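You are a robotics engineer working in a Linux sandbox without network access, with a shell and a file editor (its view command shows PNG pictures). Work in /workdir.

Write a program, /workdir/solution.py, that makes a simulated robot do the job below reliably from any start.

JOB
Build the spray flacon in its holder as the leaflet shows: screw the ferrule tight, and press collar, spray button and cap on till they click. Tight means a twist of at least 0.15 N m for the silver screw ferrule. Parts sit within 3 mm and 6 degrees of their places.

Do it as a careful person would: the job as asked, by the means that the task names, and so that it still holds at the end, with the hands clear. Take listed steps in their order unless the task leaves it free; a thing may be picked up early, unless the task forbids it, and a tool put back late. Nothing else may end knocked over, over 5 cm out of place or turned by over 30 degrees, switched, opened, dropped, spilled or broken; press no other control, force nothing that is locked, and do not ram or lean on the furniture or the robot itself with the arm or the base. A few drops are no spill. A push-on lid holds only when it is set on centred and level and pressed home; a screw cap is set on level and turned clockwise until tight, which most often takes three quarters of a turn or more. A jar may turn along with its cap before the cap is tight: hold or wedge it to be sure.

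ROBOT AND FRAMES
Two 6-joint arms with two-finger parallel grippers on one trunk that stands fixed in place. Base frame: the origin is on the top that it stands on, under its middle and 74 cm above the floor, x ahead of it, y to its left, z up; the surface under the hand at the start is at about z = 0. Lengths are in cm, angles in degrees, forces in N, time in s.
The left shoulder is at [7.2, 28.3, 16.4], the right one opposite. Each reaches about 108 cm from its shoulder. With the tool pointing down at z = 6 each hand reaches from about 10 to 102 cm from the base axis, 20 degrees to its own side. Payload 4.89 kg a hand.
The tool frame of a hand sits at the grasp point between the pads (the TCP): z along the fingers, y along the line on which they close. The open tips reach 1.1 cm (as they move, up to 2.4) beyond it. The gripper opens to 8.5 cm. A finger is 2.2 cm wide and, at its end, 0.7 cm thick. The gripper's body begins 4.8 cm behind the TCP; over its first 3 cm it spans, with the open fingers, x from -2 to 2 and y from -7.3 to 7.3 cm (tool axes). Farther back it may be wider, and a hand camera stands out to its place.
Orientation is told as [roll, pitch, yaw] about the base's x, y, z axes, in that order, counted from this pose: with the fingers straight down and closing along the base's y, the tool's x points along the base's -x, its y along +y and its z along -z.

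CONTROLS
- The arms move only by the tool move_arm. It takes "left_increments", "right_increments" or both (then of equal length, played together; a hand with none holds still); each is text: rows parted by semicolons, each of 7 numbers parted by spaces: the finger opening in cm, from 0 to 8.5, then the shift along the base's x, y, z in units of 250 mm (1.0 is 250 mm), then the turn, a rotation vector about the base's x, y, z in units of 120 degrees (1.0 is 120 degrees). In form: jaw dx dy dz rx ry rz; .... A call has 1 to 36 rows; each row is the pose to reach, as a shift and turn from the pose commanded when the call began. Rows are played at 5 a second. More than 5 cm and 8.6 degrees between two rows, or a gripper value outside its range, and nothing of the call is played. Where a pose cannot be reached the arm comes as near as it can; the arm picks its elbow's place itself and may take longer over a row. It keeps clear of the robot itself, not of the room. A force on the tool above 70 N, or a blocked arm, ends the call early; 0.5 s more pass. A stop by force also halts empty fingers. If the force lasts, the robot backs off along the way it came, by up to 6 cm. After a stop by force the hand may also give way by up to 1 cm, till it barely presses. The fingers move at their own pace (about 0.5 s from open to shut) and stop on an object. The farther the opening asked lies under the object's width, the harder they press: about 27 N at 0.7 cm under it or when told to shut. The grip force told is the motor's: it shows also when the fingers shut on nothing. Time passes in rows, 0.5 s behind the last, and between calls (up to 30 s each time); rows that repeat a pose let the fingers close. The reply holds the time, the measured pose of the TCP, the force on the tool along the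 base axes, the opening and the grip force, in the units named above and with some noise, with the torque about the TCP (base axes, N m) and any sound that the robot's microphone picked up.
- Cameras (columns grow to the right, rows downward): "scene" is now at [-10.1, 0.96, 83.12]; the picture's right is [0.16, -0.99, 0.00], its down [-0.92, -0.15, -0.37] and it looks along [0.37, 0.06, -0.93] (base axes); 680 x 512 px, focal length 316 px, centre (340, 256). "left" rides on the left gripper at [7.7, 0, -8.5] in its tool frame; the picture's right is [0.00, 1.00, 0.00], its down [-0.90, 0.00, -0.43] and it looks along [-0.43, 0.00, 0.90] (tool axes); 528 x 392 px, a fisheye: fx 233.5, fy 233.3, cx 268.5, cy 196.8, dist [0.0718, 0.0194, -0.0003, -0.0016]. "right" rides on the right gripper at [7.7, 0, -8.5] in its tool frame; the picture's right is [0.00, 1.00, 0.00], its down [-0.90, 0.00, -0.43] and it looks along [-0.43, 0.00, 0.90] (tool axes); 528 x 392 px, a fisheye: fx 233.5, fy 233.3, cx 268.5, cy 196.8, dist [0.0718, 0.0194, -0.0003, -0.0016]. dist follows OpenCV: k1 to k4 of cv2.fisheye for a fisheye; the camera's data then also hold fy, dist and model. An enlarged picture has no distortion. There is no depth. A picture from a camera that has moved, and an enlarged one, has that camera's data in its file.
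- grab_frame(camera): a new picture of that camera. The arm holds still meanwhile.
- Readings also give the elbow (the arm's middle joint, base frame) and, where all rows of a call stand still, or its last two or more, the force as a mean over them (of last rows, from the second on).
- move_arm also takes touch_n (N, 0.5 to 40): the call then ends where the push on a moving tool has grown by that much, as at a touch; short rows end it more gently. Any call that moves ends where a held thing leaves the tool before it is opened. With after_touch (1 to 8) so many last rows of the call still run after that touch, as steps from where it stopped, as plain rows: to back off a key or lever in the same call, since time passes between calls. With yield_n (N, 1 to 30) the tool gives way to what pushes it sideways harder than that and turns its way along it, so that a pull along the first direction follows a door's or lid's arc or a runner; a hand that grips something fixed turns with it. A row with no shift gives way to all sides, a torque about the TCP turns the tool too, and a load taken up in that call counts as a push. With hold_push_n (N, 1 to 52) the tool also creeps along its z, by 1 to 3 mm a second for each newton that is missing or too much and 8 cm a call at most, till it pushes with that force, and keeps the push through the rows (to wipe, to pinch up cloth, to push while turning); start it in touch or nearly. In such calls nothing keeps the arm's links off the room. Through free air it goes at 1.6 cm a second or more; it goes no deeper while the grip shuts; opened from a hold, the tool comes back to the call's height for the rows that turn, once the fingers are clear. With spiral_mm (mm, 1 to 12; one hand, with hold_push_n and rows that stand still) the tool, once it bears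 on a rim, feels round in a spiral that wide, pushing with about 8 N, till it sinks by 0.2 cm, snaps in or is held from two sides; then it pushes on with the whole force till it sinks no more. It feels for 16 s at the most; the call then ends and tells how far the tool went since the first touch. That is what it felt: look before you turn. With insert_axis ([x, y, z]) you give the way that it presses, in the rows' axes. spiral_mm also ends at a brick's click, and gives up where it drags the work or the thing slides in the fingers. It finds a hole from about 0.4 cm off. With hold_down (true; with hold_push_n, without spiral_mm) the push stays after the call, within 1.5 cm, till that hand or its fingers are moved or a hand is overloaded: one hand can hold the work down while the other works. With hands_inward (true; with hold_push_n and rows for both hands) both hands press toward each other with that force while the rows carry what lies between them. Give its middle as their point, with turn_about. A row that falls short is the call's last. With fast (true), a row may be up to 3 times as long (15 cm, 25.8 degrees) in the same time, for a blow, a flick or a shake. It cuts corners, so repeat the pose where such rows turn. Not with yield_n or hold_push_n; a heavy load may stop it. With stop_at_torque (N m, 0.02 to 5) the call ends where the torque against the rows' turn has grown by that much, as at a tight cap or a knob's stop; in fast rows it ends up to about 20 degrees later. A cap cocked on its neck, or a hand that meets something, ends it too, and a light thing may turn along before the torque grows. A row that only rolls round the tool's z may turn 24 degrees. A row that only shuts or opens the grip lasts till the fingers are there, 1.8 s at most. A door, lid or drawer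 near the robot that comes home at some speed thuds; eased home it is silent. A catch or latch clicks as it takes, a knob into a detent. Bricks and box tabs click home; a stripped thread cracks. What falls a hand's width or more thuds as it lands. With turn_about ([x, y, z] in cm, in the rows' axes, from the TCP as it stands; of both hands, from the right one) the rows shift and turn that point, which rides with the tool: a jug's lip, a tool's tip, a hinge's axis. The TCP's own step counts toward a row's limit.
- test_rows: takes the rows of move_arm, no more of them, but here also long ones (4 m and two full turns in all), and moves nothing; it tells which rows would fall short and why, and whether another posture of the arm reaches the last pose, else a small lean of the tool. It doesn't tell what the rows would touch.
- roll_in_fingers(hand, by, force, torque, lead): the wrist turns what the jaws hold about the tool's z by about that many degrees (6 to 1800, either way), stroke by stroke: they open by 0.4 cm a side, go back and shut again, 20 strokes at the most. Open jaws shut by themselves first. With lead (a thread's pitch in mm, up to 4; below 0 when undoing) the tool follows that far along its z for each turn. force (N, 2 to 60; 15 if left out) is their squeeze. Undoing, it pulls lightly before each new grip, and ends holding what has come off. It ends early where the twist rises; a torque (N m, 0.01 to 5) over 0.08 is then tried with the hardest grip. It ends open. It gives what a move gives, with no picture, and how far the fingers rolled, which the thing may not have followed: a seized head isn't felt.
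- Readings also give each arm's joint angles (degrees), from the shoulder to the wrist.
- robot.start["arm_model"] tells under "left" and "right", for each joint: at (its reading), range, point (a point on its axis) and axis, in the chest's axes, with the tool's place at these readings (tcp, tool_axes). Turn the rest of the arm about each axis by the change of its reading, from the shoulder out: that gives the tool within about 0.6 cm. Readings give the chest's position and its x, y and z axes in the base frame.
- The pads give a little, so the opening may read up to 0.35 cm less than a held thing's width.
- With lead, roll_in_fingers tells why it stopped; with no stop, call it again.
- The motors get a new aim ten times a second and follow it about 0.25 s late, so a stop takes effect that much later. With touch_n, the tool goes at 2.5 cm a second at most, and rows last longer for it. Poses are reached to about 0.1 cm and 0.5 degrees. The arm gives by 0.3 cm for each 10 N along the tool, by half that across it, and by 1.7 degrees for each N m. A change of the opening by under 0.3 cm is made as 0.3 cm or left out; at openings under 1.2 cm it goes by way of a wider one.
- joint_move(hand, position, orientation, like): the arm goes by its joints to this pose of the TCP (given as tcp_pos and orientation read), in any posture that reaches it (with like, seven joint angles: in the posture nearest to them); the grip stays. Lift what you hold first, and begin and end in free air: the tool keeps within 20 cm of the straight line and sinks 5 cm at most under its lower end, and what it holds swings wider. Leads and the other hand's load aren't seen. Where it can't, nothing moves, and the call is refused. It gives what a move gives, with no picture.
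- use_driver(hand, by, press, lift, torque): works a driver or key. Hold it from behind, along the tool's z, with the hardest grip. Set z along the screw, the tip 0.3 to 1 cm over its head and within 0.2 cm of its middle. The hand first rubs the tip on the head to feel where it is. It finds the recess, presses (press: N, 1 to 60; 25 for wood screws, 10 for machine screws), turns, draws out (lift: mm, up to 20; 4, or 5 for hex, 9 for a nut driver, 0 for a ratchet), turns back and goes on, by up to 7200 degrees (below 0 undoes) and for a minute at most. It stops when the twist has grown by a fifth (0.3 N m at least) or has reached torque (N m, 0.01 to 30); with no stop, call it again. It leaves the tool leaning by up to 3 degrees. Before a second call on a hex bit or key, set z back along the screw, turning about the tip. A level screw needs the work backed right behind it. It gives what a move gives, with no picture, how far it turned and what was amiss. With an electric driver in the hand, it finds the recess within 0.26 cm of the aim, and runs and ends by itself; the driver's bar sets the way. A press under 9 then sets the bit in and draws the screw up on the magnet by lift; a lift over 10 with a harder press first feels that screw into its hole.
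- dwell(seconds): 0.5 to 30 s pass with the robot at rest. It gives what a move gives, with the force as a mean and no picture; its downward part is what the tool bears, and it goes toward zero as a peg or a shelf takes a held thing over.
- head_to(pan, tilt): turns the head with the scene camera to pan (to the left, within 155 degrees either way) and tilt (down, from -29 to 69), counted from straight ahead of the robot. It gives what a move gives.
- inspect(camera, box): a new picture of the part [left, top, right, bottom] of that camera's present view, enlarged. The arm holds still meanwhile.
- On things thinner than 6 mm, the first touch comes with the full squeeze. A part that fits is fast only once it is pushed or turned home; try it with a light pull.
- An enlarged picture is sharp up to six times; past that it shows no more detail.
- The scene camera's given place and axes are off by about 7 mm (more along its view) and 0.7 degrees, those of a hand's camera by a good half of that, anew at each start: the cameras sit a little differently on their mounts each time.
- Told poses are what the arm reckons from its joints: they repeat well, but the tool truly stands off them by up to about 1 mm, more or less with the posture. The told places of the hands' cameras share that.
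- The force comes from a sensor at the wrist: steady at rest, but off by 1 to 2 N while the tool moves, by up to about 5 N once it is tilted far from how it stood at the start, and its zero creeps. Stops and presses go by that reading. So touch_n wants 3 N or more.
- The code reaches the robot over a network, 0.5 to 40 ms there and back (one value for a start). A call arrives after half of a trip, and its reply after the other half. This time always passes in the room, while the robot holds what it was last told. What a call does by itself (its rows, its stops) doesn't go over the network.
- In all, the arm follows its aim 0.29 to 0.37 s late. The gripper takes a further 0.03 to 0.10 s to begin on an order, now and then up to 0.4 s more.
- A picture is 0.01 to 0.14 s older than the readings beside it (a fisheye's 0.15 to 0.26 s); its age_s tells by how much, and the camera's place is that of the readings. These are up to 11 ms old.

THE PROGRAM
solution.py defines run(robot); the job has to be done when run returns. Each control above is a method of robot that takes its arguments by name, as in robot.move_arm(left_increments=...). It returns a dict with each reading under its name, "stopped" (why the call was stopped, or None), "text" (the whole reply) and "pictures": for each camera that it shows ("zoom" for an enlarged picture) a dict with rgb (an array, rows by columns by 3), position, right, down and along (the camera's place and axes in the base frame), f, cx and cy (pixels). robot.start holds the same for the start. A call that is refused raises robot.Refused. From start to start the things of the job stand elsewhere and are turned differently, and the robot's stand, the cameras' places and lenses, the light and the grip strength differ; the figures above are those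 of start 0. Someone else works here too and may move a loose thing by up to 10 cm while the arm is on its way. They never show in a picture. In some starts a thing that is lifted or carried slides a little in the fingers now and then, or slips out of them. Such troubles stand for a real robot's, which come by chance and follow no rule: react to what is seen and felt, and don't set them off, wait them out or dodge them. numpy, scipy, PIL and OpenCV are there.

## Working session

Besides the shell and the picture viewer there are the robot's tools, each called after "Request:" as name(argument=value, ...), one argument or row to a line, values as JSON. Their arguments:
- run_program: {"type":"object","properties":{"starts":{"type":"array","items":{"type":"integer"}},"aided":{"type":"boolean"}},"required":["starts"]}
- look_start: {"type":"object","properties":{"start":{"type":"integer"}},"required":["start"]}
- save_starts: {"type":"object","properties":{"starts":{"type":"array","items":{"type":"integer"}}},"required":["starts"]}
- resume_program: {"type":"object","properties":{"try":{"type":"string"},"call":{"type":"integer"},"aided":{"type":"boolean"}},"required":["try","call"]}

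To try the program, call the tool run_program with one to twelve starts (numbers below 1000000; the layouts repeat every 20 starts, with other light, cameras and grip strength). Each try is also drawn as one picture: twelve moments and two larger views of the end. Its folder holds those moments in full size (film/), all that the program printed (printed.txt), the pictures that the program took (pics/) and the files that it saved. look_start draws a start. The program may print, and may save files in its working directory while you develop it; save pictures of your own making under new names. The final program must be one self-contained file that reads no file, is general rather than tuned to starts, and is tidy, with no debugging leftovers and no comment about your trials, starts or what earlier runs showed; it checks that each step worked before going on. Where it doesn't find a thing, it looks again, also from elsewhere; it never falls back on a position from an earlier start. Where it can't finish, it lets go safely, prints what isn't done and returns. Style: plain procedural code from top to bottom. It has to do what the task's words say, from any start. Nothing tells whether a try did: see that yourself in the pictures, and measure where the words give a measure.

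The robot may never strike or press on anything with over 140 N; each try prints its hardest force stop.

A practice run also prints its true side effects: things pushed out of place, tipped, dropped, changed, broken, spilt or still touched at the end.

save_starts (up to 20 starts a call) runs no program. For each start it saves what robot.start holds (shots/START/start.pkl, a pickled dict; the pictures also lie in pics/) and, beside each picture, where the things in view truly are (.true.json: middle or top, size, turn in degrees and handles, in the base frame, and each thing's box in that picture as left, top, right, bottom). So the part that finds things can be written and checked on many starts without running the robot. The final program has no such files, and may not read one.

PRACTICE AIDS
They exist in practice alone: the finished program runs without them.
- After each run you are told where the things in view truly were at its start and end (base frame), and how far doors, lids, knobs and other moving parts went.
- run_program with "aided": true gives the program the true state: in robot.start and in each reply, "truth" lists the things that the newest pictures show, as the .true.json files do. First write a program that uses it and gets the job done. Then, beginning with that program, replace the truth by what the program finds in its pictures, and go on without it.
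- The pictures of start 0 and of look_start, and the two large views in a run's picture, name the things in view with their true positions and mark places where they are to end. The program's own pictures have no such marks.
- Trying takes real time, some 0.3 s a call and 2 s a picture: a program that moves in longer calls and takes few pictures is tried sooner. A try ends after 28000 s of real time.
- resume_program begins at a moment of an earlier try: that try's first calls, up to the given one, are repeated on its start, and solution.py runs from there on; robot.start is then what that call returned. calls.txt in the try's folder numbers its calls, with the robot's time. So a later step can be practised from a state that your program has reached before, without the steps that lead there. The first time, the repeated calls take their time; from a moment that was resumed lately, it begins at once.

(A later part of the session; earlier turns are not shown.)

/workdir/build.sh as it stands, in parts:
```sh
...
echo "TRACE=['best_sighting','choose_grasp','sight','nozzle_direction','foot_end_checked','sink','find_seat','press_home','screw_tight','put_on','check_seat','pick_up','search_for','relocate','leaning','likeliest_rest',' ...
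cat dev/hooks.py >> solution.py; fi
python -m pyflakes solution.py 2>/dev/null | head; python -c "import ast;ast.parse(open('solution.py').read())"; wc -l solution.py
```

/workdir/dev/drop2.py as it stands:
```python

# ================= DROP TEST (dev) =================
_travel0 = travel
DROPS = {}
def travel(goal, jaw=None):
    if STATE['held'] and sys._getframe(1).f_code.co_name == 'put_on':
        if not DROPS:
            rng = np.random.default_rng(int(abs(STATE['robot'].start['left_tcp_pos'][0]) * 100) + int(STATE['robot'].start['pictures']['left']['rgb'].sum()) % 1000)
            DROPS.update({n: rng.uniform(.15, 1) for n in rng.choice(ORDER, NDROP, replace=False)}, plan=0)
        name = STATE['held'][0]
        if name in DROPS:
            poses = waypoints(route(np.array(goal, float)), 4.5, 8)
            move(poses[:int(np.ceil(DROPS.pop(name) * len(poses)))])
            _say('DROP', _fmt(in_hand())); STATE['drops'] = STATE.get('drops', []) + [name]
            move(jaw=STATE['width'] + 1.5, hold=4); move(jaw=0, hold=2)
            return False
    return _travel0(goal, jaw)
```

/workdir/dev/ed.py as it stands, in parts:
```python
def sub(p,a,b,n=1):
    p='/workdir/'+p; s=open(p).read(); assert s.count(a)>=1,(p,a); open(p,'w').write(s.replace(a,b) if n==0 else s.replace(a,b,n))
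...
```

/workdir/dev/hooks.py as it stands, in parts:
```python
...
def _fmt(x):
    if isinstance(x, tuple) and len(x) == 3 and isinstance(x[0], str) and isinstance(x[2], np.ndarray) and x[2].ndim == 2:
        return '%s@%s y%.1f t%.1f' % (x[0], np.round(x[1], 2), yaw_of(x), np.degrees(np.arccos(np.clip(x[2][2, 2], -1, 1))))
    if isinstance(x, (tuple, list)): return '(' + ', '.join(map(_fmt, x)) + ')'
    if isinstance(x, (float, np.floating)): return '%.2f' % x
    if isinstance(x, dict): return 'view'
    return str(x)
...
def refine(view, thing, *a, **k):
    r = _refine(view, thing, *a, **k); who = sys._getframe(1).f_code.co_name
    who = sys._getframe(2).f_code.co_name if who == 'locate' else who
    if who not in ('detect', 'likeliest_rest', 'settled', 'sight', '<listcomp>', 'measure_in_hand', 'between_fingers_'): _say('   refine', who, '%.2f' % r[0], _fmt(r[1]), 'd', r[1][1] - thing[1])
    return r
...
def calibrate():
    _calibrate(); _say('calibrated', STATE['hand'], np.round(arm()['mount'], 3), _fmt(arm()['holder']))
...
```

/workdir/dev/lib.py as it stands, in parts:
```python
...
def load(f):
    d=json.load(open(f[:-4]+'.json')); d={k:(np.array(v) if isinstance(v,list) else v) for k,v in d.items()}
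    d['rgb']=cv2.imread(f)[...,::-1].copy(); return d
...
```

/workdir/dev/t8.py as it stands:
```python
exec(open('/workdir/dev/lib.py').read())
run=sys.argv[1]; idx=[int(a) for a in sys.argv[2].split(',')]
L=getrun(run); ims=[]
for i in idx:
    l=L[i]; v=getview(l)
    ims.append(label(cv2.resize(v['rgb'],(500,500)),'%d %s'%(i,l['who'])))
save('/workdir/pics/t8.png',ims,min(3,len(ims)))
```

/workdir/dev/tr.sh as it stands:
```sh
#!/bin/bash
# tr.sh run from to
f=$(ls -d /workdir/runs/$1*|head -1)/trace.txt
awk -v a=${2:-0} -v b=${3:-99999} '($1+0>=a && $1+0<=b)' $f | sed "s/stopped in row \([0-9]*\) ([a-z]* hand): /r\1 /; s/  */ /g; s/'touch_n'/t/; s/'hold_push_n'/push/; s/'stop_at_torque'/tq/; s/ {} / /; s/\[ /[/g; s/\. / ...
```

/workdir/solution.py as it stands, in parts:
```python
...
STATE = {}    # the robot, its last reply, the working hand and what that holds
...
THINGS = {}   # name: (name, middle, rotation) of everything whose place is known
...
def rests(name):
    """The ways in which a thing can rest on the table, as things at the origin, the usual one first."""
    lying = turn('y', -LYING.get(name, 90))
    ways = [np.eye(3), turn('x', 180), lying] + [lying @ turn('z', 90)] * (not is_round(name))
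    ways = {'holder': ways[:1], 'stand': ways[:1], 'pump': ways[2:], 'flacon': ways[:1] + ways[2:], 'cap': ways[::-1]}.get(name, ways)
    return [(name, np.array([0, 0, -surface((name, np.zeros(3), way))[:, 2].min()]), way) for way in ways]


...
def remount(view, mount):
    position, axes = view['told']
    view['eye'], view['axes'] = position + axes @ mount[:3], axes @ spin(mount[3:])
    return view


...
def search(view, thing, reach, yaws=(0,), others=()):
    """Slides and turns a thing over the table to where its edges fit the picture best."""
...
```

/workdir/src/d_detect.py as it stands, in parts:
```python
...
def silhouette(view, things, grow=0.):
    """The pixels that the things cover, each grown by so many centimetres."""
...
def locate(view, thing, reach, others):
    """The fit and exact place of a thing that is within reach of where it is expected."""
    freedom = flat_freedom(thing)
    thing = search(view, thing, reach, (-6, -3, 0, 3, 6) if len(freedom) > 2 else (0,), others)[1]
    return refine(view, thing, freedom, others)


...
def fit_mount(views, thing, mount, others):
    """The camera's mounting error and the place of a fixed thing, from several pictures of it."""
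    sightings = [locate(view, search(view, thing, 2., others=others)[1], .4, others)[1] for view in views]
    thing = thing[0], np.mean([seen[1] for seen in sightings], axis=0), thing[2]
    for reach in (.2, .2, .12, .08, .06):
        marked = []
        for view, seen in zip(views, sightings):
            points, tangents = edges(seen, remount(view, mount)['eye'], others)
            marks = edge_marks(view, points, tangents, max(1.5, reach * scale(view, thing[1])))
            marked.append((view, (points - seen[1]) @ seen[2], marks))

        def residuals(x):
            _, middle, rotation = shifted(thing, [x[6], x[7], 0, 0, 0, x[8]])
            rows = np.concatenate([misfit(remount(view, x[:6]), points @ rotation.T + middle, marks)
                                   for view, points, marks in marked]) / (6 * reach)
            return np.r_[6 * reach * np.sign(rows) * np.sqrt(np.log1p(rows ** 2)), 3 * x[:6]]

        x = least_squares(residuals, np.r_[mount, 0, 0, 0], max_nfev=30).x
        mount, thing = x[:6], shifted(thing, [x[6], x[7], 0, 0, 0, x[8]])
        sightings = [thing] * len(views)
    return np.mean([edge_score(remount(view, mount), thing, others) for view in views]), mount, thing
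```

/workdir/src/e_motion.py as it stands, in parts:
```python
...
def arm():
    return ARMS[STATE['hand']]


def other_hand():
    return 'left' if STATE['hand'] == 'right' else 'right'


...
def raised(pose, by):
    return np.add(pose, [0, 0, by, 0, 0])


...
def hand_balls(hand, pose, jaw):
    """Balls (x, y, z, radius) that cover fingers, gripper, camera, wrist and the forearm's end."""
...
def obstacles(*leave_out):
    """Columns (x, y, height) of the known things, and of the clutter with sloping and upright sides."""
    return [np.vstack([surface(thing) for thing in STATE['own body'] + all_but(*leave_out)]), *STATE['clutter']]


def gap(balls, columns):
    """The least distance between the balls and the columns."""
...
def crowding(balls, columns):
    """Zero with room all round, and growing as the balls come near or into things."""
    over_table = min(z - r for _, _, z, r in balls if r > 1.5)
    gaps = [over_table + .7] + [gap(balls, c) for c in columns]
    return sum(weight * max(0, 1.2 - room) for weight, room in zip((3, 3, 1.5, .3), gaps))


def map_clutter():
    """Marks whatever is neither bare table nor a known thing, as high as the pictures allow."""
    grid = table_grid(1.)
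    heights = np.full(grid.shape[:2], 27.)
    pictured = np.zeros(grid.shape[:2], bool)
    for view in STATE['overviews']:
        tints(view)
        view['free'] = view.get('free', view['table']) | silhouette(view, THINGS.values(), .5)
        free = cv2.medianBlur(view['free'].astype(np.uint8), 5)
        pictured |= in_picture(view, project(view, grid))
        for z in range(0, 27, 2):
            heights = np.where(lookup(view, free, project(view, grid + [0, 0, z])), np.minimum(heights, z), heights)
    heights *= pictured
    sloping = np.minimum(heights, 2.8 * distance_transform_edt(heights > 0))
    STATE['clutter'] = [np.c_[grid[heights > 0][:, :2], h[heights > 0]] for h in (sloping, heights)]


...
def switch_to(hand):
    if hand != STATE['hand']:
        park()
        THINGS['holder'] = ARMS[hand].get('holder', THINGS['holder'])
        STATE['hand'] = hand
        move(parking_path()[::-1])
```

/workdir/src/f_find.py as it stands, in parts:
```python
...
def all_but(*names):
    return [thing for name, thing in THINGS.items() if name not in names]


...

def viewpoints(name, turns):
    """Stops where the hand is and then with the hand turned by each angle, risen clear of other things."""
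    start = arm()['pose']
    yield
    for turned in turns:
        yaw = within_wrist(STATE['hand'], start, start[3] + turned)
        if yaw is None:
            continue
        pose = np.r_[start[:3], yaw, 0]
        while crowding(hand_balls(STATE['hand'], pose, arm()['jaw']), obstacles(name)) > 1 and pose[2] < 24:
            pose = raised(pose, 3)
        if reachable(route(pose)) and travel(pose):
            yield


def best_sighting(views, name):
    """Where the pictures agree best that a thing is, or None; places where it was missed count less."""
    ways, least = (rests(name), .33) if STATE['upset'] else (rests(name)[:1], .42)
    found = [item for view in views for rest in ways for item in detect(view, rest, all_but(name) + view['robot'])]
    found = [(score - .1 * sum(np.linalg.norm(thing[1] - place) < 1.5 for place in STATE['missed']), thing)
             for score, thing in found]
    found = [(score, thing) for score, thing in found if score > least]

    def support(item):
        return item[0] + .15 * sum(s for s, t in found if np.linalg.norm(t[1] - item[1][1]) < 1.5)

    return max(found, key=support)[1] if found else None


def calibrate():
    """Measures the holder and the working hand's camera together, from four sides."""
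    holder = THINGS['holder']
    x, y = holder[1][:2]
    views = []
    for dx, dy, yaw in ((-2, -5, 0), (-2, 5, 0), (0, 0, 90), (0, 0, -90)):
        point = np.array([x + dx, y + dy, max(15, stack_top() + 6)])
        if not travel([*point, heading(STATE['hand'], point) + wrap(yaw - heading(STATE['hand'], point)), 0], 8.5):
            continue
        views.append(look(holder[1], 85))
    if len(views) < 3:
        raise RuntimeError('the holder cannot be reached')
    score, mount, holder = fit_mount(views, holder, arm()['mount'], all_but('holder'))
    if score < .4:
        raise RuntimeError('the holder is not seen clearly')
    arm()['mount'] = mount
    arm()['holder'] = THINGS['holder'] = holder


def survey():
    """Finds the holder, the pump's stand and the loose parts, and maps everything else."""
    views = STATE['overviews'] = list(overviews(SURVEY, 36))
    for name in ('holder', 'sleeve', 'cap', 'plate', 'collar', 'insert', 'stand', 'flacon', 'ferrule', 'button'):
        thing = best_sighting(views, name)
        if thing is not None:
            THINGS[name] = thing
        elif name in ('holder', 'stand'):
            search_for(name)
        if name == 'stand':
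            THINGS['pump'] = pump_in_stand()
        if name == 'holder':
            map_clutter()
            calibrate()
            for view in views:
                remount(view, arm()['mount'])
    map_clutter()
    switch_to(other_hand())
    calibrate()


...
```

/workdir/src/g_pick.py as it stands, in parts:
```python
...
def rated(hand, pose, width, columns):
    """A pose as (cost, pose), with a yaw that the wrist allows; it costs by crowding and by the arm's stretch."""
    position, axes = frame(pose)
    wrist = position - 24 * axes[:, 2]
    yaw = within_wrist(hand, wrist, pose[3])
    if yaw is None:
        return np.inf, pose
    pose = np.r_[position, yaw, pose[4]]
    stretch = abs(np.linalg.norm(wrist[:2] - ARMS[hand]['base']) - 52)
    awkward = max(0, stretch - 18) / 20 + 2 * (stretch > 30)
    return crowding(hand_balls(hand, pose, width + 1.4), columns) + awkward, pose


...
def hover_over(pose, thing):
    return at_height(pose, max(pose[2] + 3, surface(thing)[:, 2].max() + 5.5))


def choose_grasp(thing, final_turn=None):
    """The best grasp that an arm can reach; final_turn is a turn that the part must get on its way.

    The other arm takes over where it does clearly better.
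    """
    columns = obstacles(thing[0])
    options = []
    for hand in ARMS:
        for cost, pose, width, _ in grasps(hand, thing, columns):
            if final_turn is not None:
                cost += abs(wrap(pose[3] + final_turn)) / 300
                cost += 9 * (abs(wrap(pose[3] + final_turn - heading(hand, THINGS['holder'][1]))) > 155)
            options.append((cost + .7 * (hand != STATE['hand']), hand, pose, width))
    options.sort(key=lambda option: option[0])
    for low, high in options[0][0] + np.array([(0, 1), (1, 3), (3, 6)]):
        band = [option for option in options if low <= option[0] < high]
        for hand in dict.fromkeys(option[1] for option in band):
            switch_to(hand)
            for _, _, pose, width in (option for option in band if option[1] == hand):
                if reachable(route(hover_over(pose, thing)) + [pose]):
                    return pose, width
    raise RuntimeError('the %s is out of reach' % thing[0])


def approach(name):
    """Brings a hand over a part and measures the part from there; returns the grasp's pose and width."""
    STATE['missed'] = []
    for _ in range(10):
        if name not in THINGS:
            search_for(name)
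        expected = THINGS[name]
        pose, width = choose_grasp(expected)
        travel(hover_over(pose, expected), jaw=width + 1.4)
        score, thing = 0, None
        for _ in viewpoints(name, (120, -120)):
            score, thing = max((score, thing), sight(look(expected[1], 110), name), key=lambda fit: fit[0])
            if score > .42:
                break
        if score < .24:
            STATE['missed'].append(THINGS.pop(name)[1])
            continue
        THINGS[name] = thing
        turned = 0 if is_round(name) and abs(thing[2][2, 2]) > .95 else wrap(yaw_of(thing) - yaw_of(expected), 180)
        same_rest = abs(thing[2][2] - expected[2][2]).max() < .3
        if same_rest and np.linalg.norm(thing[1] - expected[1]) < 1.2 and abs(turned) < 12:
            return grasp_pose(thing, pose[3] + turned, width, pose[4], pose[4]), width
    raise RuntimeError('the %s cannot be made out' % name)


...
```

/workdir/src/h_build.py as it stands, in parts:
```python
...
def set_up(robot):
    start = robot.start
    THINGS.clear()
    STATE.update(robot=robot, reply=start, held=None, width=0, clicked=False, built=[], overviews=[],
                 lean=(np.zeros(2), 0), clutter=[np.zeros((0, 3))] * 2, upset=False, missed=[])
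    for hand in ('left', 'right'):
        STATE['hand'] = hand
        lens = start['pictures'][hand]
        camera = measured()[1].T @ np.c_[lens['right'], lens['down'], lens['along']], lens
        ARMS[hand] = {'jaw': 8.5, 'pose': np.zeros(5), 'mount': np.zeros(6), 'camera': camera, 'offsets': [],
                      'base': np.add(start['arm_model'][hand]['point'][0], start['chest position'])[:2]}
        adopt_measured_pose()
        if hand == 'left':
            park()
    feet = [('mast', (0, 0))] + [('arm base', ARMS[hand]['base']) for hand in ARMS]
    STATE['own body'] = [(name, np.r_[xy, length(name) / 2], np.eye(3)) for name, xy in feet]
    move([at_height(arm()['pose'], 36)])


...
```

```bash
cd /workdir && cat > /tmp/e7.py <<'E'
exec(open('dev/ed.py').read())
sub('src/d_detect.py',"""    sightings = [locate(view, search(view, thing, 2., others=others)[1], .4, others)[1] for view in views]
""","""    sightings = [locate(view, search(remount(view, mount), thing, 2., others=others)[1], .4, others)[1]
                 for view in views]
""")
sub('src/f_find.py',"""    score, mount, holder = fit_mount(views, holder, arm()['mount'], all_but('holder'))
    if score < .4:
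""","""    fits = [fit_mount(views, holder, np.array([0, 0, depth, 0, 0, 0]), all_but('holder'))
            for depth in (-1.4, -.7, 0, .7)]
    _, mount, holder = max(fits, key=lambda fit: fit[0])
    score, mount, holder = fit_mount(views, holder, mount, all_but('holder'))
    if score < .5:
""")
sub('src/e_motion.py','''def map_clutter():
    """Marks whatever is neither bare table nor a known thing, as high as the pictures allow."""''','''def map_clutter(known):
    """Marks whatever the survey shows besides bare table and the known things, as high as its pictures allow."""''')
sub('src/e_motion.py',"""        view['free'] = view.get('free', view['table']) | silhouette(view, THINGS.values(), .5)
        free = cv2.medianBlur(view['free'].astype(np.uint8), 5)
""","""        free = cv2.medianBlur((view['table'] | silhouette(view, known, .5)).astype(np.uint8), 5)
""")
sub('src/f_find.py',"""            map_clutter()
            calibrate()""","""            map_clutter(all_but())
            calibrate()""")
sub('src/f_find.py',"""    map_clutter()
    switch_to(other_hand())""","""    STATE['surveyed'] = dict(THINGS)
    map_clutter(all_but())
    switch_to(other_hand())""")
sub('src/f_find.py',"""                map_clutter()
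                return""","""                if name not in STATE['surveyed']:
                    map_clutter([thing, *STATE['surveyed'].values()])
                return""")
sub('src/f_find.py',"""    found = [(score, thing) for score, thing in found if score > least]
""","""    found = [(score, thing) for score, thing in found if score > least and not in_clutter(thing)]
""")
sub('src/f_find.py',"(rests(name), .33)","(rests(name), .36)")
sub('src/f_find.py',"def best_sighting(",'''def in_clutter(thing):
    """Whether a place is one where the survey showed something else, while it showed this thing elsewhere."""
    return thing[0] in STATE['surveyed'] and gap(np.array([[*thing[1][:2], 0, 0]]), STATE['clutter'][1]) < .75


def best_sighting(''')
sub('src/f_find.py',"""        pose = np.r_[start[:3], yaw, 0]
        while crowding(hand_balls(STATE['hand'], pose, arm()['jaw']), obstacles(name)) > 1 and pose[2] < 24:
            pose = raised(pose, 3)
""","""        pose = risen_clear(np.r_[start[:3], yaw, 0], arm()['jaw'], name)
""")
sub('src/f_find.py',"def viewpoints(",'''def risen_clear(pose, jaw, name):
    """A pose for looking at a part, raised till the hand has room there."""
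    columns = obstacles(name)
    while crowding(hand_balls(STATE['hand'], pose, jaw), columns) > 1.2 and pose[2] < 30:
        pose = raised(pose, 2)
    return pose


def viewpoints(''')
sub('src/f_find.py',"""and then with the hand turned by each angle, risen clear of other things.""","""and then with the hand turned by each of the angles.""")
sub('src/g_pick.py',"travel(hover_over(pose, expected), jaw=width + 1.4)","travel(risen_clear(hover_over(pose, expected), width + 1.4, name), jaw=width + 1.4)")
sub('src/g_pick.py',"""    return crowding(hand_balls(hand, pose, width + 1.4), columns) + awkward, pose
""","""    balls = hand_balls(hand, pose, width + 1.4)
    return crowding(balls, columns) + awkward if gap(balls, columns[1]) > -.8 else np.inf, pose
""")
sub('src/g_pick.py',"""    for low, high in options[0][0] + np.array([(0, 1), (1, 3), (3, 6)]):
        band = [option for option in options if low <= option[0] < high]
""","""    for low, high in ((0, 1), (1, 3), (3, 6)):
        band = [option for option in options if low <= option[0] - options[0][0] < high]
""")
sub('src/h_build.py',"built=[], overviews=[],","built=[], overviews=[], surveyed={},")
sub('dev/hooks.py',"    if isinstance(x, (tuple, list)): return","    if isinstance(x, list) and len(x) > 3: return '[..]'\n    if isinstance(x, (tuple, list)): return")
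sub('dev/hooks.py',"('detect', 'likeliest_rest',","('detect', 'fit_mount', 'likeliest_rest',")
E
python /tmp/e7.py; cat > dropbuild.sh <<'E'
#!/bin/bash
cd /workdir; ./build.sh; echo "NDROP=${1:-3}" >> solution.py; cat dev/drop2.py >> solution.py
E
chmod +x dropbuild.sh; ./dropbuild.sh 3; dev/tr.sh 022_start55 105 135 190 | grep -v "mv " | head -20;  dev/tr.sh 022_start55 228 260 190 | grep -v "mv " | head -20; dev/tr.sh 022_start55 408 440 190 | grep -v "mv " | head -20
```

```text
1551 solution.py
 107.1 pick_up (flacon) -> True
 108.1 DROP flacon@[38.05 6.71 10.3] y108.1 t0.0
 111.3 put_on (flacon) -> False
 115.2 look #18 overviews
 115.2 best_sighting ((view), flacon) -> flacon@[38.05 6.81 4.5] y105.8 t0.0
 115.2 search_for (flacon) -> None
 115.2 choose_grasp (flacon@[38.05 6.81 4.5] y105.8 t0.0) -> ([38.05 6.81 6.81 -74.24 0], 3.20)
 121.7 look #19 approach ('square flacon', [38.0, 6.8, 4.5], 0)
 121.7 likeliest_rest (view, flacon@[38.05 6.81 4.5] y105.8 t0.0, (holder@[38.02 -8.51 1.18] y90.1 t0.0, cap@[42.42 -35.08 1.93] y128.6 t90.0, plate@[49.59 18.74 0.6] y92.2 t0.0, collar@[50.
 121.7 sight (view, flacon) -> (0.56, flacon@[38.05 6.77 4.5] y102.6 t0.0)
 121.7 leaning (flacon@[38.05 6.77 4.5] y102.6 t0.0) -> False
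 129.1 look #20 between_fingers
 129.1 refine between_fingers 0.54 flacon@[38.05 6.75 4.5] y102.9 t0.0 d [-0 -0.02 0]
 129.1 between_fingers (flacon@[38.05 6.77 4.5] y102.6 t0.0) -> flacon@[38.05 6.75 4.5] y102.9 t0.0
 131.4 pick_up (flacon) -> True
 133.6 look #21 measure_in_hand
 133.6 in hand flacon@[38 -8.54 10.33] y91.4 t0.4 d [-0.01 -0 -0.03] dyaw 1.1 above 4.63 [([38.0, -8.5, 10.4], 0), ([65.2, -17.7, 13.3], 0)]
 229.8 DROP ferrule@[35.27 -16.68 15.68] y125.1 t0.3
 232.8 put_on (ferrule) -> False
 235.5 look #37 overviews
 235.5 best_sighting ((view), ferrule) -> ferrule@[35.19 -16.7 1.3] y0.0 t0.0
 235.5 search_for (ferrule) -> None
 235.5 choose_grasp (ferrule@[35.19 -16.7 1.3] y0.0 t0.0) -> ([35.19 -16.7 3.27 90 0], 2.40)
 243.2 look #38 approach ('silver screw ferrule', [35.2, -16.7, 1.3], 0)
 243.2 likeliest_rest (view, ferrule@[35.19 -16.7 1.3] y0.0 t0.0, (holder@[38.02 -8.51 1.18] y90.1 t0.0, cap@[42.42 -35.08 1.93] y128.6 t90.0, collar@[50.48 -23.51 1.55] y0.0 t0.0, stand@[47
 243.2 sight (view, ferrule) -> (0.46, ferrule@[35.21 -16.68 1.3] y0.0 t0.0)
 243.2 leaning (ferrule@[35.21 -16.68 1.3] y0.0 t0.0) -> False
 248.7 look #39 between_fingers
 248.7 refine between_fingers 0.68 ferrule@[35.19 -16.66 1.3] y0.0 t0.0 d [-0.01 0.02 0]
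 248.7 between_fingers (ferrule@[35.21 -16.68 1.3] y0.0 t0.0) -> ferrule@[35.19 -16.66 1.3] y0.0 t0.0
 251.0 pick_up (ferrule) -> True
 253.2 look #40 measure_in_hand
 253.2 in hand ferrule@[38.09 -8.54 15.73] y15.3 t0.3 d [-0.04 -0.01 0.03] dyaw 0.0 above 5.33 [([38.1, -8.6, 15.7], 1)]
 259.3 sink (ferrule) -> True
 259.3 find_seat (ferrule, 105.27) -> True
 409.9 DROP button@[35.3 -9.37 15.08] y164.1 t0.1
 412.9 put_on (button) -> False
 415.2 look #54 overviews
 415.2 best_sighting ((view), button) -> button@[32.76 -25.46 0.66] y0.0 t0.0
 415.2 search_for (button) -> None
 415.2 choose_grasp (button@[32.76 -25.46 0.66] y0.0 t0.0) -> ([32.76 -25.46 2.85 -0 0], 1.38)
 420.1 look #55 approach ('black spray button', [32.8, -25.4, 0.7], 0)
 420.1 likeliest_rest (view, button@[32.76 -25.46 0.66] y0.0 t0.0, (holder@[38.02 -8.51 1.18] y90.1 t0.0, cap@[42.42 -35.08 1.93] y128.6 t90.0, stand@[47 5.38 3.87] y0.0 t0.0, sleeve@[38.02 
 420.1 sight (view, button) -> (0.88, button@[32.84 -25.36 0.66] y0.0 t0.0)
 420.1 leaning (button@[32.84 -25.36 0.66] y0.0 t0.0) -> False
 420.1 look #56 find_mark
 420.1 refine find_mark 0.91 button@[32.83 -25.37 0.66] y0.0 t0.0 d [0.03 -0.01 0]
 420.1 nozzle_direction (view, button@[32.83 -25.37 0.66] y0.0 t0.0) -> -196.45
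 420.1 find_mark (button) -> True
 420.1 choose_grasp (button@[32.84 -25.36 0.66] y163.5 t0.0, 16.45) -> ([32.84 -25.36 2.85 -15 0], 1.38)
 425.8 look #57 between_fingers
 425.8 refine between_fingers 0.88 button@[32.83 -25.36 0.66] y163.5 t0.0 d [0.03 0.01 0]
 425.8 between_fingers (button@[32.84 -25.36 0.66] y163.5 t0.0) -> button@[32.83 -25.36 0.66] y163.5 t0.0
 428.1 pick_up (button) -> True
 430.7 look #58 measure_in_hand
```

Request:
run_program(
  starts=[53,54,57,58],
  aided=true,
)

```text
start 53: the program ran to its end; ended at 468 s after 244 calls; force stops 0; side effects: none; picture: runs/023_start53/film.png
truly, at the start (base frame, cm): leather sleeve middle [25.6, -20.8, 1.8], turned 110.0 degrees; square flacon middle [23.1, 12.2, 4.5], turned 80.0 degrees; gold shoulder plate middle [10.4, -2.2, 0.6], turned 104.0 degrees; blue neck insert middle [29.4, 16.7, 0.8], turned -93.0 degrees; dip tube pump middle [42.0, 5.5, 5.8], turned -90.0 degrees; silver screw ferrule middle [32.0, -31.2, 1.3], turned 78.0 degrees; gold collar middle [26.2, 2.5, 1.6], turned -133.0 degrees; black spray button middle [25.4, -34.1, 0.7], turned 150.0 degrees; walnut cap middle [25.8, -40.6, 1.9], turned -63.0 degrees; flacon leaflet middle [57.8, -0.3, 13.3], turned -91.0 degrees; red hose coupling middle [37.9, 33.5, 0.8], turned -90.0 degrees
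truly, at the end (base frame, cm): leather sleeve middle [33.0, -8.5, 2.6], turned 90.0 degrees; square flacon middle [36.0, 25.9, 1.6], turned 150.0 degrees; gold shoulder plate middle [10.4, -2.2, 0.6], turned 104.0 degrees; blue neck insert middle [29.4, 16.7, 0.8], turned -93.0 degrees; dip tube pump middle [42.0, 5.5, 5.8], turned -90.0 degrees; silver screw ferrule middle [32.0, -31.2, 1.3], turned 78.0 degrees; gold collar middle [23.5, 6.3, 1.6], turned -120.0 degrees; black spray button middle [25.4, -34.1, 0.7], turned 150.0 degrees; walnut cap middle [25.8, -40.6, 1.9], turned -63.0 degrees; red hose coupling middle [37.9, 33.5, 0.8], turned -90.0 degrees; red hose coupling middle [37.9, 43.5, 0.8], turned -90.0 degrees; blue hose coupling middle [37.9, 51.5, 0.8], turned -90.0 degrees; flacon leaflet middle [57.8, -0.3, 13.3], turned -91.0 degrees
The flacon has slipped out of the fingers.
Stopped: the flacon does not go on.
Not mounted: flacon, plate, insert, pump, ferrule, collar, button, cap. ['flacon'] ['flacon'] real 726 cpu 171

start 54: the program ran to its end; ended at 558 s after 345 calls; force stops 0; side effects: fl cap on the floor; picture: runs/023_start54/film.png
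truly, at the start (base frame, cm): leather sleeve middle [30.8, 33.4, 1.8], turned 13.0 degrees; square flacon middle [38.8, 21.1, 4.5], turned 105.0 degrees; gold shoulder plate middle [30.1, 18.8, 0.6], turned -120.0 degrees; blue neck insert middle [19.0, -1.7, 0.8], turned -50.0 degrees; dip tube pump middle [47.0, 20.5, 5.8], turned -90.0 degrees; silver screw ferrule middle [26.7, 3.8, 1.3], turned -128.0 degrees; gold collar middle [45.6, 2.5, 1.6], turned -123.0 degrees; black spray button middle [34.1, -8.7, 0.7], turned -161.0 degrees; walnut cap middle [45.8, -9.9, 1.9], turned 58.0 degrees; flacon leaflet middle [64.4, 13.1, 13.3], turned -86.0 degrees; red hose coupling middle [42.9, 48.5, 0.8], turned -90.0 degrees; red hose coupling middle [42.9, 58.5, 0.8], turned -90.0 degrees; blue hose coupling middle [42.9, 66.5, 0.8], turned -90.0 degrees
truly, at the end (base frame, cm): leather sleeve middle [38.0, 6.5, 2.6], turned 91.0 degrees; square flacon middle [38.0, 6.5, 5.7], turned 92.0 degrees; gold shoulder plate middle [38.0, 6.5, 8.1], turned -88.0 degrees; dip tube pump middle [38.0, 6.5, 7.7], turned -75.0 degrees; silver screw ferrule middle [38.0, 6.5, 10.4], turned 68.0 degrees; gold collar middle [38.0, 6.5, 10.3], turned -135.0 degrees; black spray button middle [38.0, 6.5, 12.9], turned -89.0 degrees; walnut cap middle [-46.0, -28.3, -72.1], turned -124.0 degrees; red hose coupling middle [42.9, 48.5, 0.8], turned -90.0 degrees; red hose coupling middle [42.9, 58.5, 0.8], turned -90.0 degrees; flacon leaflet middle [64.4, 13.1, 13.3], turned -86.0 degrees; blue hose coupling middle [42.9, 66.5, 0.8], turned -90.0 degrees
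Stopped: the cap is not to be found.
Not mounted: cap. ['plate', 'pump', 'cap'] ['plate', 'pump', 'cap'] real 922 cpu 90

start 57: the program ran to its end; ended at 774 s after 452 calls; force stops 0; side effects: none; picture: runs/023_start57/film.png
truly, at the start (base frame, cm): leather sleeve middle [23.7, -21.1, 1.8], turned 56.0 degrees; square flacon middle [19.8, 28.3, 4.5], turned -156.0 degrees; gold shoulder plate middle [9.0, -5.4, 0.6], turned 147.0 degrees; blue neck insert middle [16.4, 8.4, 0.8], turned 128.0 degrees; dip tube pump middle [37.0, 10.5, 5.8], turned -90.0 degrees; silver screw ferrule middle [37.7, 1.1, 1.3], turned -73.0 degrees; gold collar middle [32.5, -23.5, 1.6], turned 126.0 degrees; black spray button middle [42.6, -18.6, 0.7], turned 150.0 degrees; walnut cap middle [38.6, -11.0, 1.9], turned -108.0 degrees; flacon leaflet middle [55.6, -4.6, 13.3], turned -90.0 degrees
truly, at the end (base frame, cm): dip tube pump middle [28.0, -3.5, 7.7], turned -92.0 degrees; silver screw ferrule middle [28.0, -3.5, 10.4], turned 18.0 degrees; gold collar middle [28.0, -3.5, 10.3], turned 117.0 degrees; black spray button middle [28.0, -3.5, 12.9], turned -93.0 degrees; walnut cap middle [20.0, -18.1, 1.9], turned 0.0 degrees; flacon leaflet middle [55.6, -4.6, 13.3], turned -90.0 degrees
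Stopped: the cap does not go on.
Not mounted: cap. ['collar', 'button'] ['collar', 'button'] real 1297 cpu 171

start 58: the program ran to its end; ended at 572 s after 401 calls; force stops 0; side effects: none; picture: runs/023_start58/film.png
truly, at the start (base frame, cm): leather sleeve middle [32.6, 18.3, 1.8], turned 80.0 degrees; square flacon middle [26.4, 24.1, 4.5], turned -71.0 degrees; gold shoulder plate middle [18.4, -0.4, 0.6], turned -89.0 degrees; blue neck insert middle [56.2, 15.5, 0.8], turned -132.0 degrees; dip tube pump middle [47.0, 15.5, 5.8], turned -90.0 degrees; silver screw ferrule middle [29.5, -1.3, 1.3], turned -50.0 degrees; gold collar middle [42.2, -9.7, 1.6], turned 153.0 degrees; black spray button middle [28.1, 7.6, 0.7], turned -116.0 degrees; walnut cap middle [16.2, -17.4, 1.9], turned -108.0 degrees; flacon leaflet middle [59.2, -9.5, 13.3], turned -84.0 degrees; red hose coupling middle [42.9, 43.5, 0.8], turned -90.0 degrees; red hose coupling middle [42.9, 53.5, 0.8], turned -90.0 degrees; blue hose coupling middle [42.9, 61.5, 0.8], turned -90.0 degrees
truly, at the end (base frame, cm): leather sleeve middle [38.0, 1.5, 2.6], turned 90.0 degrees; square flacon middle [38.0, 1.4, 5.7], turned -90.0 degrees; gold shoulder plate middle [38.0, 1.4, 8.1], turned -90.0 degrees; blue neck insert middle [38.0, 1.4, 10.0], turned -149.0 degrees; dip tube pump middle [38.1, 1.4, 7.7], turned -91.0 degrees; silver screw ferrule middle [38.0, 1.4, 10.4], turned 174.0 degrees; gold collar middle [38.0, 1.4, 10.3], turned 136.0 degrees; black spray button middle [21.4, 0.8, 0.7], turned -178.0 degrees; walnut cap middle [16.2, -17.4, 1.9], turned -108.0 degrees; flacon leaflet middle [62.0, -9.1, 13.3], turned -91.0 degrees
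Stopped: the button does not go on.
Not mounted: button, cap. ['collar', 'button'] ['collar', 'button'] real 998 cpu 108
```

```bash
cd /workdir; grep -n "DROP" runs/023*/trace.txt | cut -c1-120; dev/tr.sh 023_start53 109 230 200 | grep -v "mv \|likeliest\|leaning\|best_sig" | head -48
```

```text
runs/023_start53/trace.txt:82: 121.7 DROP flacon@[29.68 -1.74 10.34] y86.9 t0.1
runs/023_start54/trace.txt:116: 161.9 DROP plate@[34.11 12.68 12.28] y75.3 t0.1
runs/023_start54/trace.txt:208: 239.7 DROP pump@[38.07  6.46 17.43] y-0.0 t0.0
runs/023_start54/trace.txt:397: 440.3 DROP cap@[36.03 -1.59 17.59] y-0.4 t0.1
runs/023_start57/trace.txt:284: 333.5 DROP collar@[ 32.45 -23.47  11.6 ] y-0.0 t0.1
runs/023_start57/trace.txt:381: 414.8 DROP button@[31.9  -7.56 15.05] y146.7 t0.1
runs/023_start58/trace.txt:243: 279.1 DROP collar@[37.98  1.59 15.98] y-14.9 t0.3
runs/023_start58/trace.txt:302: 323.1 DROP button@[38.03  1.53 15.1 ] y179.9 t0.1
 109.0 look #15 check_seat
 109.0 refine check_seat 0.75 sleeve@[33.01 -8.55 2.58] y90.1 t0.0 d [0.02 -0.01 0]
 109.0 check_seat (sleeve) -> True
 109.0 choose_grasp (flacon@[23.15 12.21 4.5] y80.0 t0.0) -> ([23.15 12.21 6.81 -100.02 0], 3.20)
 112.1 look #16 approach ('square flacon', [23.1, 12.2, 4.5], 0)
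 112.1 sight (view, flacon) -> (0.45, flacon@[23.15 12.15 4.5] y81.1 t0.0)
 117.2 look #17 between_fingers
 117.2 refine between_fingers 0.51 flacon@[23.15 12.04 4.5] y81.1 t0.0 d [-0 -0.03 0]
 117.2 between_fingers (flacon@[23.15 12.15 4.5] y81.1 t0.0) -> flacon@[23.15 12.04 4.5] y81.1 t0.0
 120.0 pick_up (flacon) -> True
 121.7 DROP flacon@[29.68 -1.74 10.34] y86.9 t0.1
 124.6 put_on (flacon) -> False
 128.9 look #18 overviews
 128.9 search_for (flacon) -> None
 128.9 choose_grasp (flacon@[26.94 -1.63 2.4] y-19.5 t90.0) -> ([26.74 -1.56 3.51 -19.51 0], 3.20)
 134.0 look #19 approach ('square flacon', [23.6, 0.1, 1.6], 90)
 134.0 sight (view, flacon) -> (0.37, flacon@[23.62 0.13 1.6] y-22.5 t90.0)
 144.8 look #20 approach ('square flacon', [23.6, 0.1, 1.6], 90)
 144.8 sight (view, flacon) -> (0.14, flacon@[26.86 0.47 2.4] y-111.8 t90.0)
 144.8 unreachable left [26.74 -1.56 10.3 -139.51 0]
 144.8 choose_grasp (flacon@[23.62 0.13 1.6] y-22.5 t90.0) -> ([23.42 0.21 2.51 -22.52 0], 4.80)
 153.2 look #21 approach ('square flacon', [23.6, 0.1, 1.6], 90)
 153.2 sight (view, flacon) -> (0.34, flacon@[26.51 -1.11 1.6] y156.3 t90.0)
 164.2 look #22 approach ('square flacon', [23.6, 0.1, 1.6], 90)
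 164.2 sight (view, flacon) -> (0.38, flacon@[23.65 0.22 1.6] y-23.6 t90.0)
 164.2 unreachable left [23.42 0.21 8.7 -142.52 0]
 184.9 look #23 between_fingers
 184.9 refine between_fingers 0.40 flacon@[23.63 0.14 1.6] y-23.4 t90.0 d [-0.03 0.01 0]
 184.9 between_fingers (flacon@[23.65 0.22 1.6] y-23.6 t90.0) -> flacon@[23.63 0.14 1.6] y-23.4 t90.0
 195.0 relocate (left, flacon@[23.65 0.22 1.6] y-23.6 t90.0, ((0, [23.46 0.31 2.51 -23.6 0], 4.80, 0.00))) -> True
 195.0 pick_up (flacon) -> False
 195.0 choose_grasp (flacon@[32.06 9.93 1.63] y0.1 t89.7) -> ([31.85 9.93 2.54 0.1 0], 4.80)
 196.6 look #24 approach ('square flacon', [32.0, 9.9, 1.6], 90)
 196.6 sight (view, flacon) -> (0.45, flacon@[32.01 9.95 1.63] y-0.6 t89.7)
 196.6 relocate (left, flacon@[32.01 9.95 1.63] y-0.6 t89.7, ()) -> False
 196.6 relocate (right, flacon@[32.01 9.95 1.63] y-0.6 t89.7, ()) -> False
 196.6 choose_grasp (flacon@[32.01 9.95 1.63] y-0.6 t89.7) -> ([31.8 9.95 2.54 -0.58 0], 4.80)
 209.9 look #25 between_fingers
 209.9 refine between_fingers 0.42 flacon@[32.02 9.92 1.63] y-0.6 t89.7 d [0.01 0.01 0]
 209.9 between_fingers (flacon@[32.01 9.95 1.63] y-0.6 t89.7) -> flacon@[32.02 9.92 1.63] y-0.6 t89.7
 219.8 relocate (left, flacon@[32.01 9.95 1.63] y-0.6 t89.7, ((0, [31.8 9.95 2.54 -0.58 0], 4.80, 0.00))) -> True
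 219.8 pick_up (flacon) -> False
 219.8 choose_grasp (flacon@[40.04 17.94 1.62] y30.2 t89.8) -> ([39.86 17.83 2.53 30.24 0], 4.80)
 221.4 look #26 approach ('square flacon', [40.0, 17.9, 1.6], 90)
 221.4 sight (view, flacon) -> (0.42, flacon@[39.98 17.98 1.62] y30.3 t89.8)
 221.4 relocate (left, flacon@[39.98 17.98 1.62] y30.3 t89.8, ()) -> False
 221.4 relocate (right, flacon@[39.98 17.98 1.62] y30.3 t89.8, ()) -> False
 221.4 choose_grasp (flacon@[39.98 17.98 1.62] y30.3 t89.8) -> ([39.8 17.88 2.53 30.3 0], 4.80)
```

```bash
cd /workdir && dev/tr.sh 023_start57 480 640 200 | grep -v "mv \|likeliest\|leaning\|best_sig\|unreach" | head -36; echo; dev/tr.sh 023_start58 380 480 200 | grep -v "mv \|likeliest\|leaning\|best_sig" | head -36
```

```text
 487.1 relocate (left, button@[30.09 -15.38 0.68] y-58.9 t90.0, ((0, [29.99 -15.21 2.65 -58.89 0], 1.38, 0.00))) -> True
 487.1 pick_up (button) -> False
 487.1 choose_grasp (button@[32.03 -22.1 0.68] y-60.1 t90.0) -> ([31.93 -21.93 2.65 -60.07 0], 1.38)
 488.7 look #68 approach ('black spray button', [31.9, -22.0, 0.7], 90)
 488.7 sight (view, button) -> (0.77, button@[31.95 -22.07 0.68] y-60.0 t90.0)
 497.4 look #69 between_fingers
 497.4 refine between_fingers 0.83 button@[32.1 -22.27 0.68] y-59.6 t90.0 d [0.02 0.01 0]
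 497.4 between_fingers (button@[31.95 -22.07 0.68] y-60.0 t90.0) -> button@[32.1 -22.27 0.68] y-59.6 t90.0
 508.5 relocate (left, button@[31.95 -22.07 0.68] y-60.0 t90.0, ((0.00, [31.06 -20.52 2.9 -60.05 -30], 1.38, 60.00))) -> True
 508.5 pick_up (button) -> False
 508.5 choose_grasp (button@[16.01 -1.96 0.67] y-90.0 t0.5) -> ([16.01 -1.96 2.86 -90 0], 1.38)
 512.4 look #70 approach ('black spray button', [16.0, -2.0, 0.7], 0)
 512.4 sight (view, button) -> (0.87, button@[16.03 -2 0.66] y0.0 t0.0)
 512.4 look #71 find_mark
 512.4 refine find_mark 0.88 button@[16.03 -2 0.66] y0.0 t0.0 d [-0.01 0 0]
 512.4 nozzle_direction (view, button@[16.03 -2 0.66] y0.0 t0.0) -> None
 517.9 look #72 find_mark
 517.9 refine find_mark 0.89 button@[16.03 -1.93 0.66] y0.0 t0.0 d [0.04 0.03 0]
 517.9 nozzle_direction (view, button@[16.03 -1.93 0.66] y0.0 t0.0) -> -146.65
 517.9 find_mark (button) -> True
 517.9 choose_grasp (button@[16.03 -2 0.66] y-146.6 t0.0, 326.65) -> ([16.03 -2 2.85 30 0], 1.38)
 522.6 look #73 between_fingers
 522.6 refine between_fingers 0.79 button@[16 -1.88 0.66] y-146.6 t0.0 d [0.01 -0.01 0]
 522.6 between_fingers (button@[16.03 -2 0.66] y-146.6 t0.0) -> button@[16 -1.88 0.66] y-146.6 t0.0
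 524.9 pick_up (button) -> True
 527.7 look #74 measure_in_hand
 527.7 nozzle_direction (view, button@[28.06 -3.44 15.12] y178.3 t0.2) -> 180.60
 527.7 in hand button@[28.06 -3.44 15.12] y-179.4 t0.0 d [0.01 0.06 0.09] dyaw 2.4 above 2.26 [([28.1, -3.5, 15.1], 0)]
 531.9 sink (button) -> True
 531.9 find_seat (button, -7.28) -> True
 533.5 press_home () -> True
 533.5 put_on (button) -> True
 536.0 look #75 check_seat
 536.0 refine check_seat 0.85 button@[28.04 -3.54 12.86] y88.3 t0.0 d [0.02 0.01 0]
 536.0 check_seat (button) -> True
 536.0 choose_grasp (cap@[38.75 -10.95 1.93] y-109.1 t90.0) -> ([38.97 -10.33 2.96 70.87 0], 3.90)

 380.3 look #62 find_mark
 380.3 refine find_mark 0.20 button@[38.86 1.4 13.06] y0.0 t0.0 d [0.01 0.03 0]
 380.3 nozzle_direction (view, button@[38.86 1.4 13.06] y0.0 t0.0) -> -83.02
 380.3 find_mark (button) -> True
 380.3 choose_grasp (button@[38.68 1.67 13.06] y-83.0 t0.0, 263.02) -> ([38.68 1.67 15.25 15 0], 1.38)
 386.5 look #63 between_fingers
 386.5 refine between_fingers 0.04 button@[39.06 1.97 13.06] y-83.0 t0.0 d [0.08 0 0]
 386.5 between_fingers (button@[38.68 1.67 13.06] y-83.0 t0.0) -> None
 387.5 pick_up (button) -> False
 387.5 choose_grasp (button@[38.68 1.67 13.06] y-83.0 t0.0) -> ([38.68 1.67 15.25 15 0], 1.38)
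 389.7 look #64 approach ('blue neck insert', [38.0, 1.6, 10.0], 0)
 389.7 sight (view, button) -> (0.54, button@[37.46 1.1 13.06] y90.0 t0.0)
 389.7 choose_grasp (button@[37.46 1.1 13.06] y90.0 t0.0) -> ([37.46 1.1 15.25 30 0], 1.38)
 392.7 look #65 approach ('square flacon', [37.9, 1.6, 5.7], 0)
 392.7 sight (view, button) -> (0.47, button@[37.57 0.96 13.06] y90.0 t0.0)
 392.7 look #66 find_mark
 392.7 refine find_mark 0.53 button@[37.37 0.81 13.06] y0.0 t0.0 d [-0.02 0.01 0]
 392.7 nozzle_direction (view, button@[37.37 0.81 13.06] y0.0 t0.0) -> -116.34
 392.7 find_mark (button) -> True
 392.7 choose_grasp (button@[37.57 0.96 13.06] y-116.3 t0.0, 296.34) -> ([37.57 0.96 15.25 45 0], 1.38)
 397.7 look #67 between_fingers
 397.7 refine between_fingers 0.45 button@[37.43 0.66 13.06] y-116.3 t0.0 d [-0.01 -0.04 0]
 397.7 between_fingers (button@[37.57 0.96 13.06] y-116.3 t0.0) -> button@[37.43 0.66 13.06] y-116.3 t0.0
 401.4 pick_up (button) -> False
 401.4 choose_grasp (button@[37.57 0.96 13.06] y-116.3 t0.0) -> ([37.57 0.96 15.25 45 0], 1.38)
 403.8 look #68 approach ('square flacon', [38.0, 1.4, 5.7], 0)
 403.8 sight (view, button) -> (0.00, button@[37.47 1.09 13.06] y90.0 t0.0)
 403.8 unreachable left [37.57 0.96 19.22 -195 0]
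 408.5 look #69 approach ('square flacon', [38.0, 1.4, 5.7], 0)
 408.5 sight (view, button) -> (0.57, button@[38.13 2.09 13.06] y90.0 t0.0)
 408.5 choose_grasp (button@[38.13 2.09 13.06] y90.0 t0.0) -> ([38.13 2.09 15.25 -90 0], 1.38)
 411.5 look #70 approach ('leather sleeve', [38.0, 1.5, 2.6], 0)
 411.5 sight (view, button) -> (0.52, button@[38.34 2.04 13.06] y90.0 t0.0)
 411.5 look #71 find_mark
 411.5 refine find_mark 0.55 button@[38.36 2.15 13.06] y0.0 t0.0 d [0.02 0.02 0]
 411.5 nozzle_direction (view, button@[38.36 2.15 13.06] y0.0 t0.0) -> None
```

```bash
cd /workdir && cat > dev/t30.py <<'E'
import pickle,glob,sys
for d in sorted(glob.glob('/workdir/runs/'+sys.argv[1]+'*')):
    L=pickle.load(open(d+'/log.pkl','rb'))['log']; last={}
    for i,l in enumerate(L):
        for x in l['truth'] or []:
            if 'leaflet' in x['name']:
                t=(x['centre'],x['yaw'])
                if last.get(x['name'],t)!=t: print(d[-11:],i,l['who'],l['t'],last[x['name']],'->',t,l['tool'][0].round(1))
                last[x['name']]=t
E
python dev/t30.py 023; python dev/t30.py 020;python dev/t30.py 019; dev/tr.sh 023_start57 536 610 170 | grep -v "mv \|likeliest\|leaning\|best_sig\|unreach\|refine" | head -22; python dev/t8.py 023_start58 51,52,53,54,55,64
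```

```text
023_start58 24 approach 146.9 ([59.2, -9.5, 13.3], -84.0) -> ([60.2, -9.1, 13.3], -87.0) [56.3 15.5  7. ]
023_start58 25 approach 153.1 ([60.2, -9.1, 13.3], -87.0) -> ([61.1, -9.1, 13.3], -89.0) [56.1 15.5  7.1]
023_start58 26 approach 159.1 ([61.1, -9.1, 13.3], -89.0) -> ([61.9, -9.0, 13.3], -91.0) [56.2 15.5  7. ]
023_start58 28 measure_in_hand 167.7 ([61.9, -9.0, 13.3], -91.0) -> ([62.0, -9.1, 13.3], -91.0) [38.   1.6 15. ]
 536.0 look #75 check_seat
 536.0 check_seat (button) -> True
 536.0 choose_grasp (cap@[38.75 -10.95 1.93] y-109.1 t90.0) -> ([38.97 -10.33 2.96 70.87 0], 3.90)
 540.2 look #76 approach ('walnut cap', [39.7, -2.3, 1.9], 90)
 540.2 sight (view, cap) -> (0.82, cap@[39.44 -4.25 1.93] y-95.6 t90.0)
 540.2 choose_grasp (cap@[39.44 -4.25 1.93] y-95.6 t90.0) -> ([39.51 -3.61 2.96 84.4 0], 3.90)
 546.1 look #77 approach ('walnut cap', [39.7, -2.3, 1.9], 90)
 546.1 sight (view, cap) -> (0.82, cap@[39.69 -2.16 1.93] y-92.0 t90.0)
 546.1 choose_grasp (cap@[39.69 -2.16 1.93] y-92.0 t90.0) -> ([39.71 -1.51 2.96 87.99 0], 3.90)
 551.8 look #78 approach ('walnut cap', [39.7, -2.3, 1.9], 90)
 551.8 sight (view, cap) -> (0.78, cap@[39.65 -2.17 1.93] y-92.1 t90.0)
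 555.0 look #79 foot_end_checked
 555.0 foot_end_checked (cap@[39.65 -2.17 1.93] y-92.1 t90.0) -> cap@[39.69 -2.2 1.93] y-92.4 t90.0
 555.0 relocate (left, cap@[39.69 -2.2 1.93] y-92.4 t90.0, ()) -> False
 555.0 relocate (right, cap@[39.69 -2.2 1.93] y-92.4 t90.0, ()) -> False
 555.0 choose_grasp (cap@[39.69 -2.2 1.93] y-92.4 t90.0) -> ([39.71 -1.55 2.96 87.65 0], 3.90)
 569.5 look #80 between_fingers
 569.5 between_fingers (cap@[39.69 -2.2 1.93] y-92.4 t90.0) -> cap@[39.68 -2.17 1.93] y-92.4 t90.0
 581.2 relocate (left, cap@[39.69 -2.2 1.93] y-92.4 t90.0, ((0, [39.71 -1.55 2.96 87.65 0], 3.90, 0.00))) -> True
 581.2 pick_up (cap) -> False
 581.2 choose_grasp (cap@[20.01 -17.95 1.93] y-90.0 t90.0) -> ([20.01 -17.3 2.96 90.04 0], 3.90)
 582.9 look #81 approach ('walnut cap', [20.0, -18.1, 1.9], 90)
```

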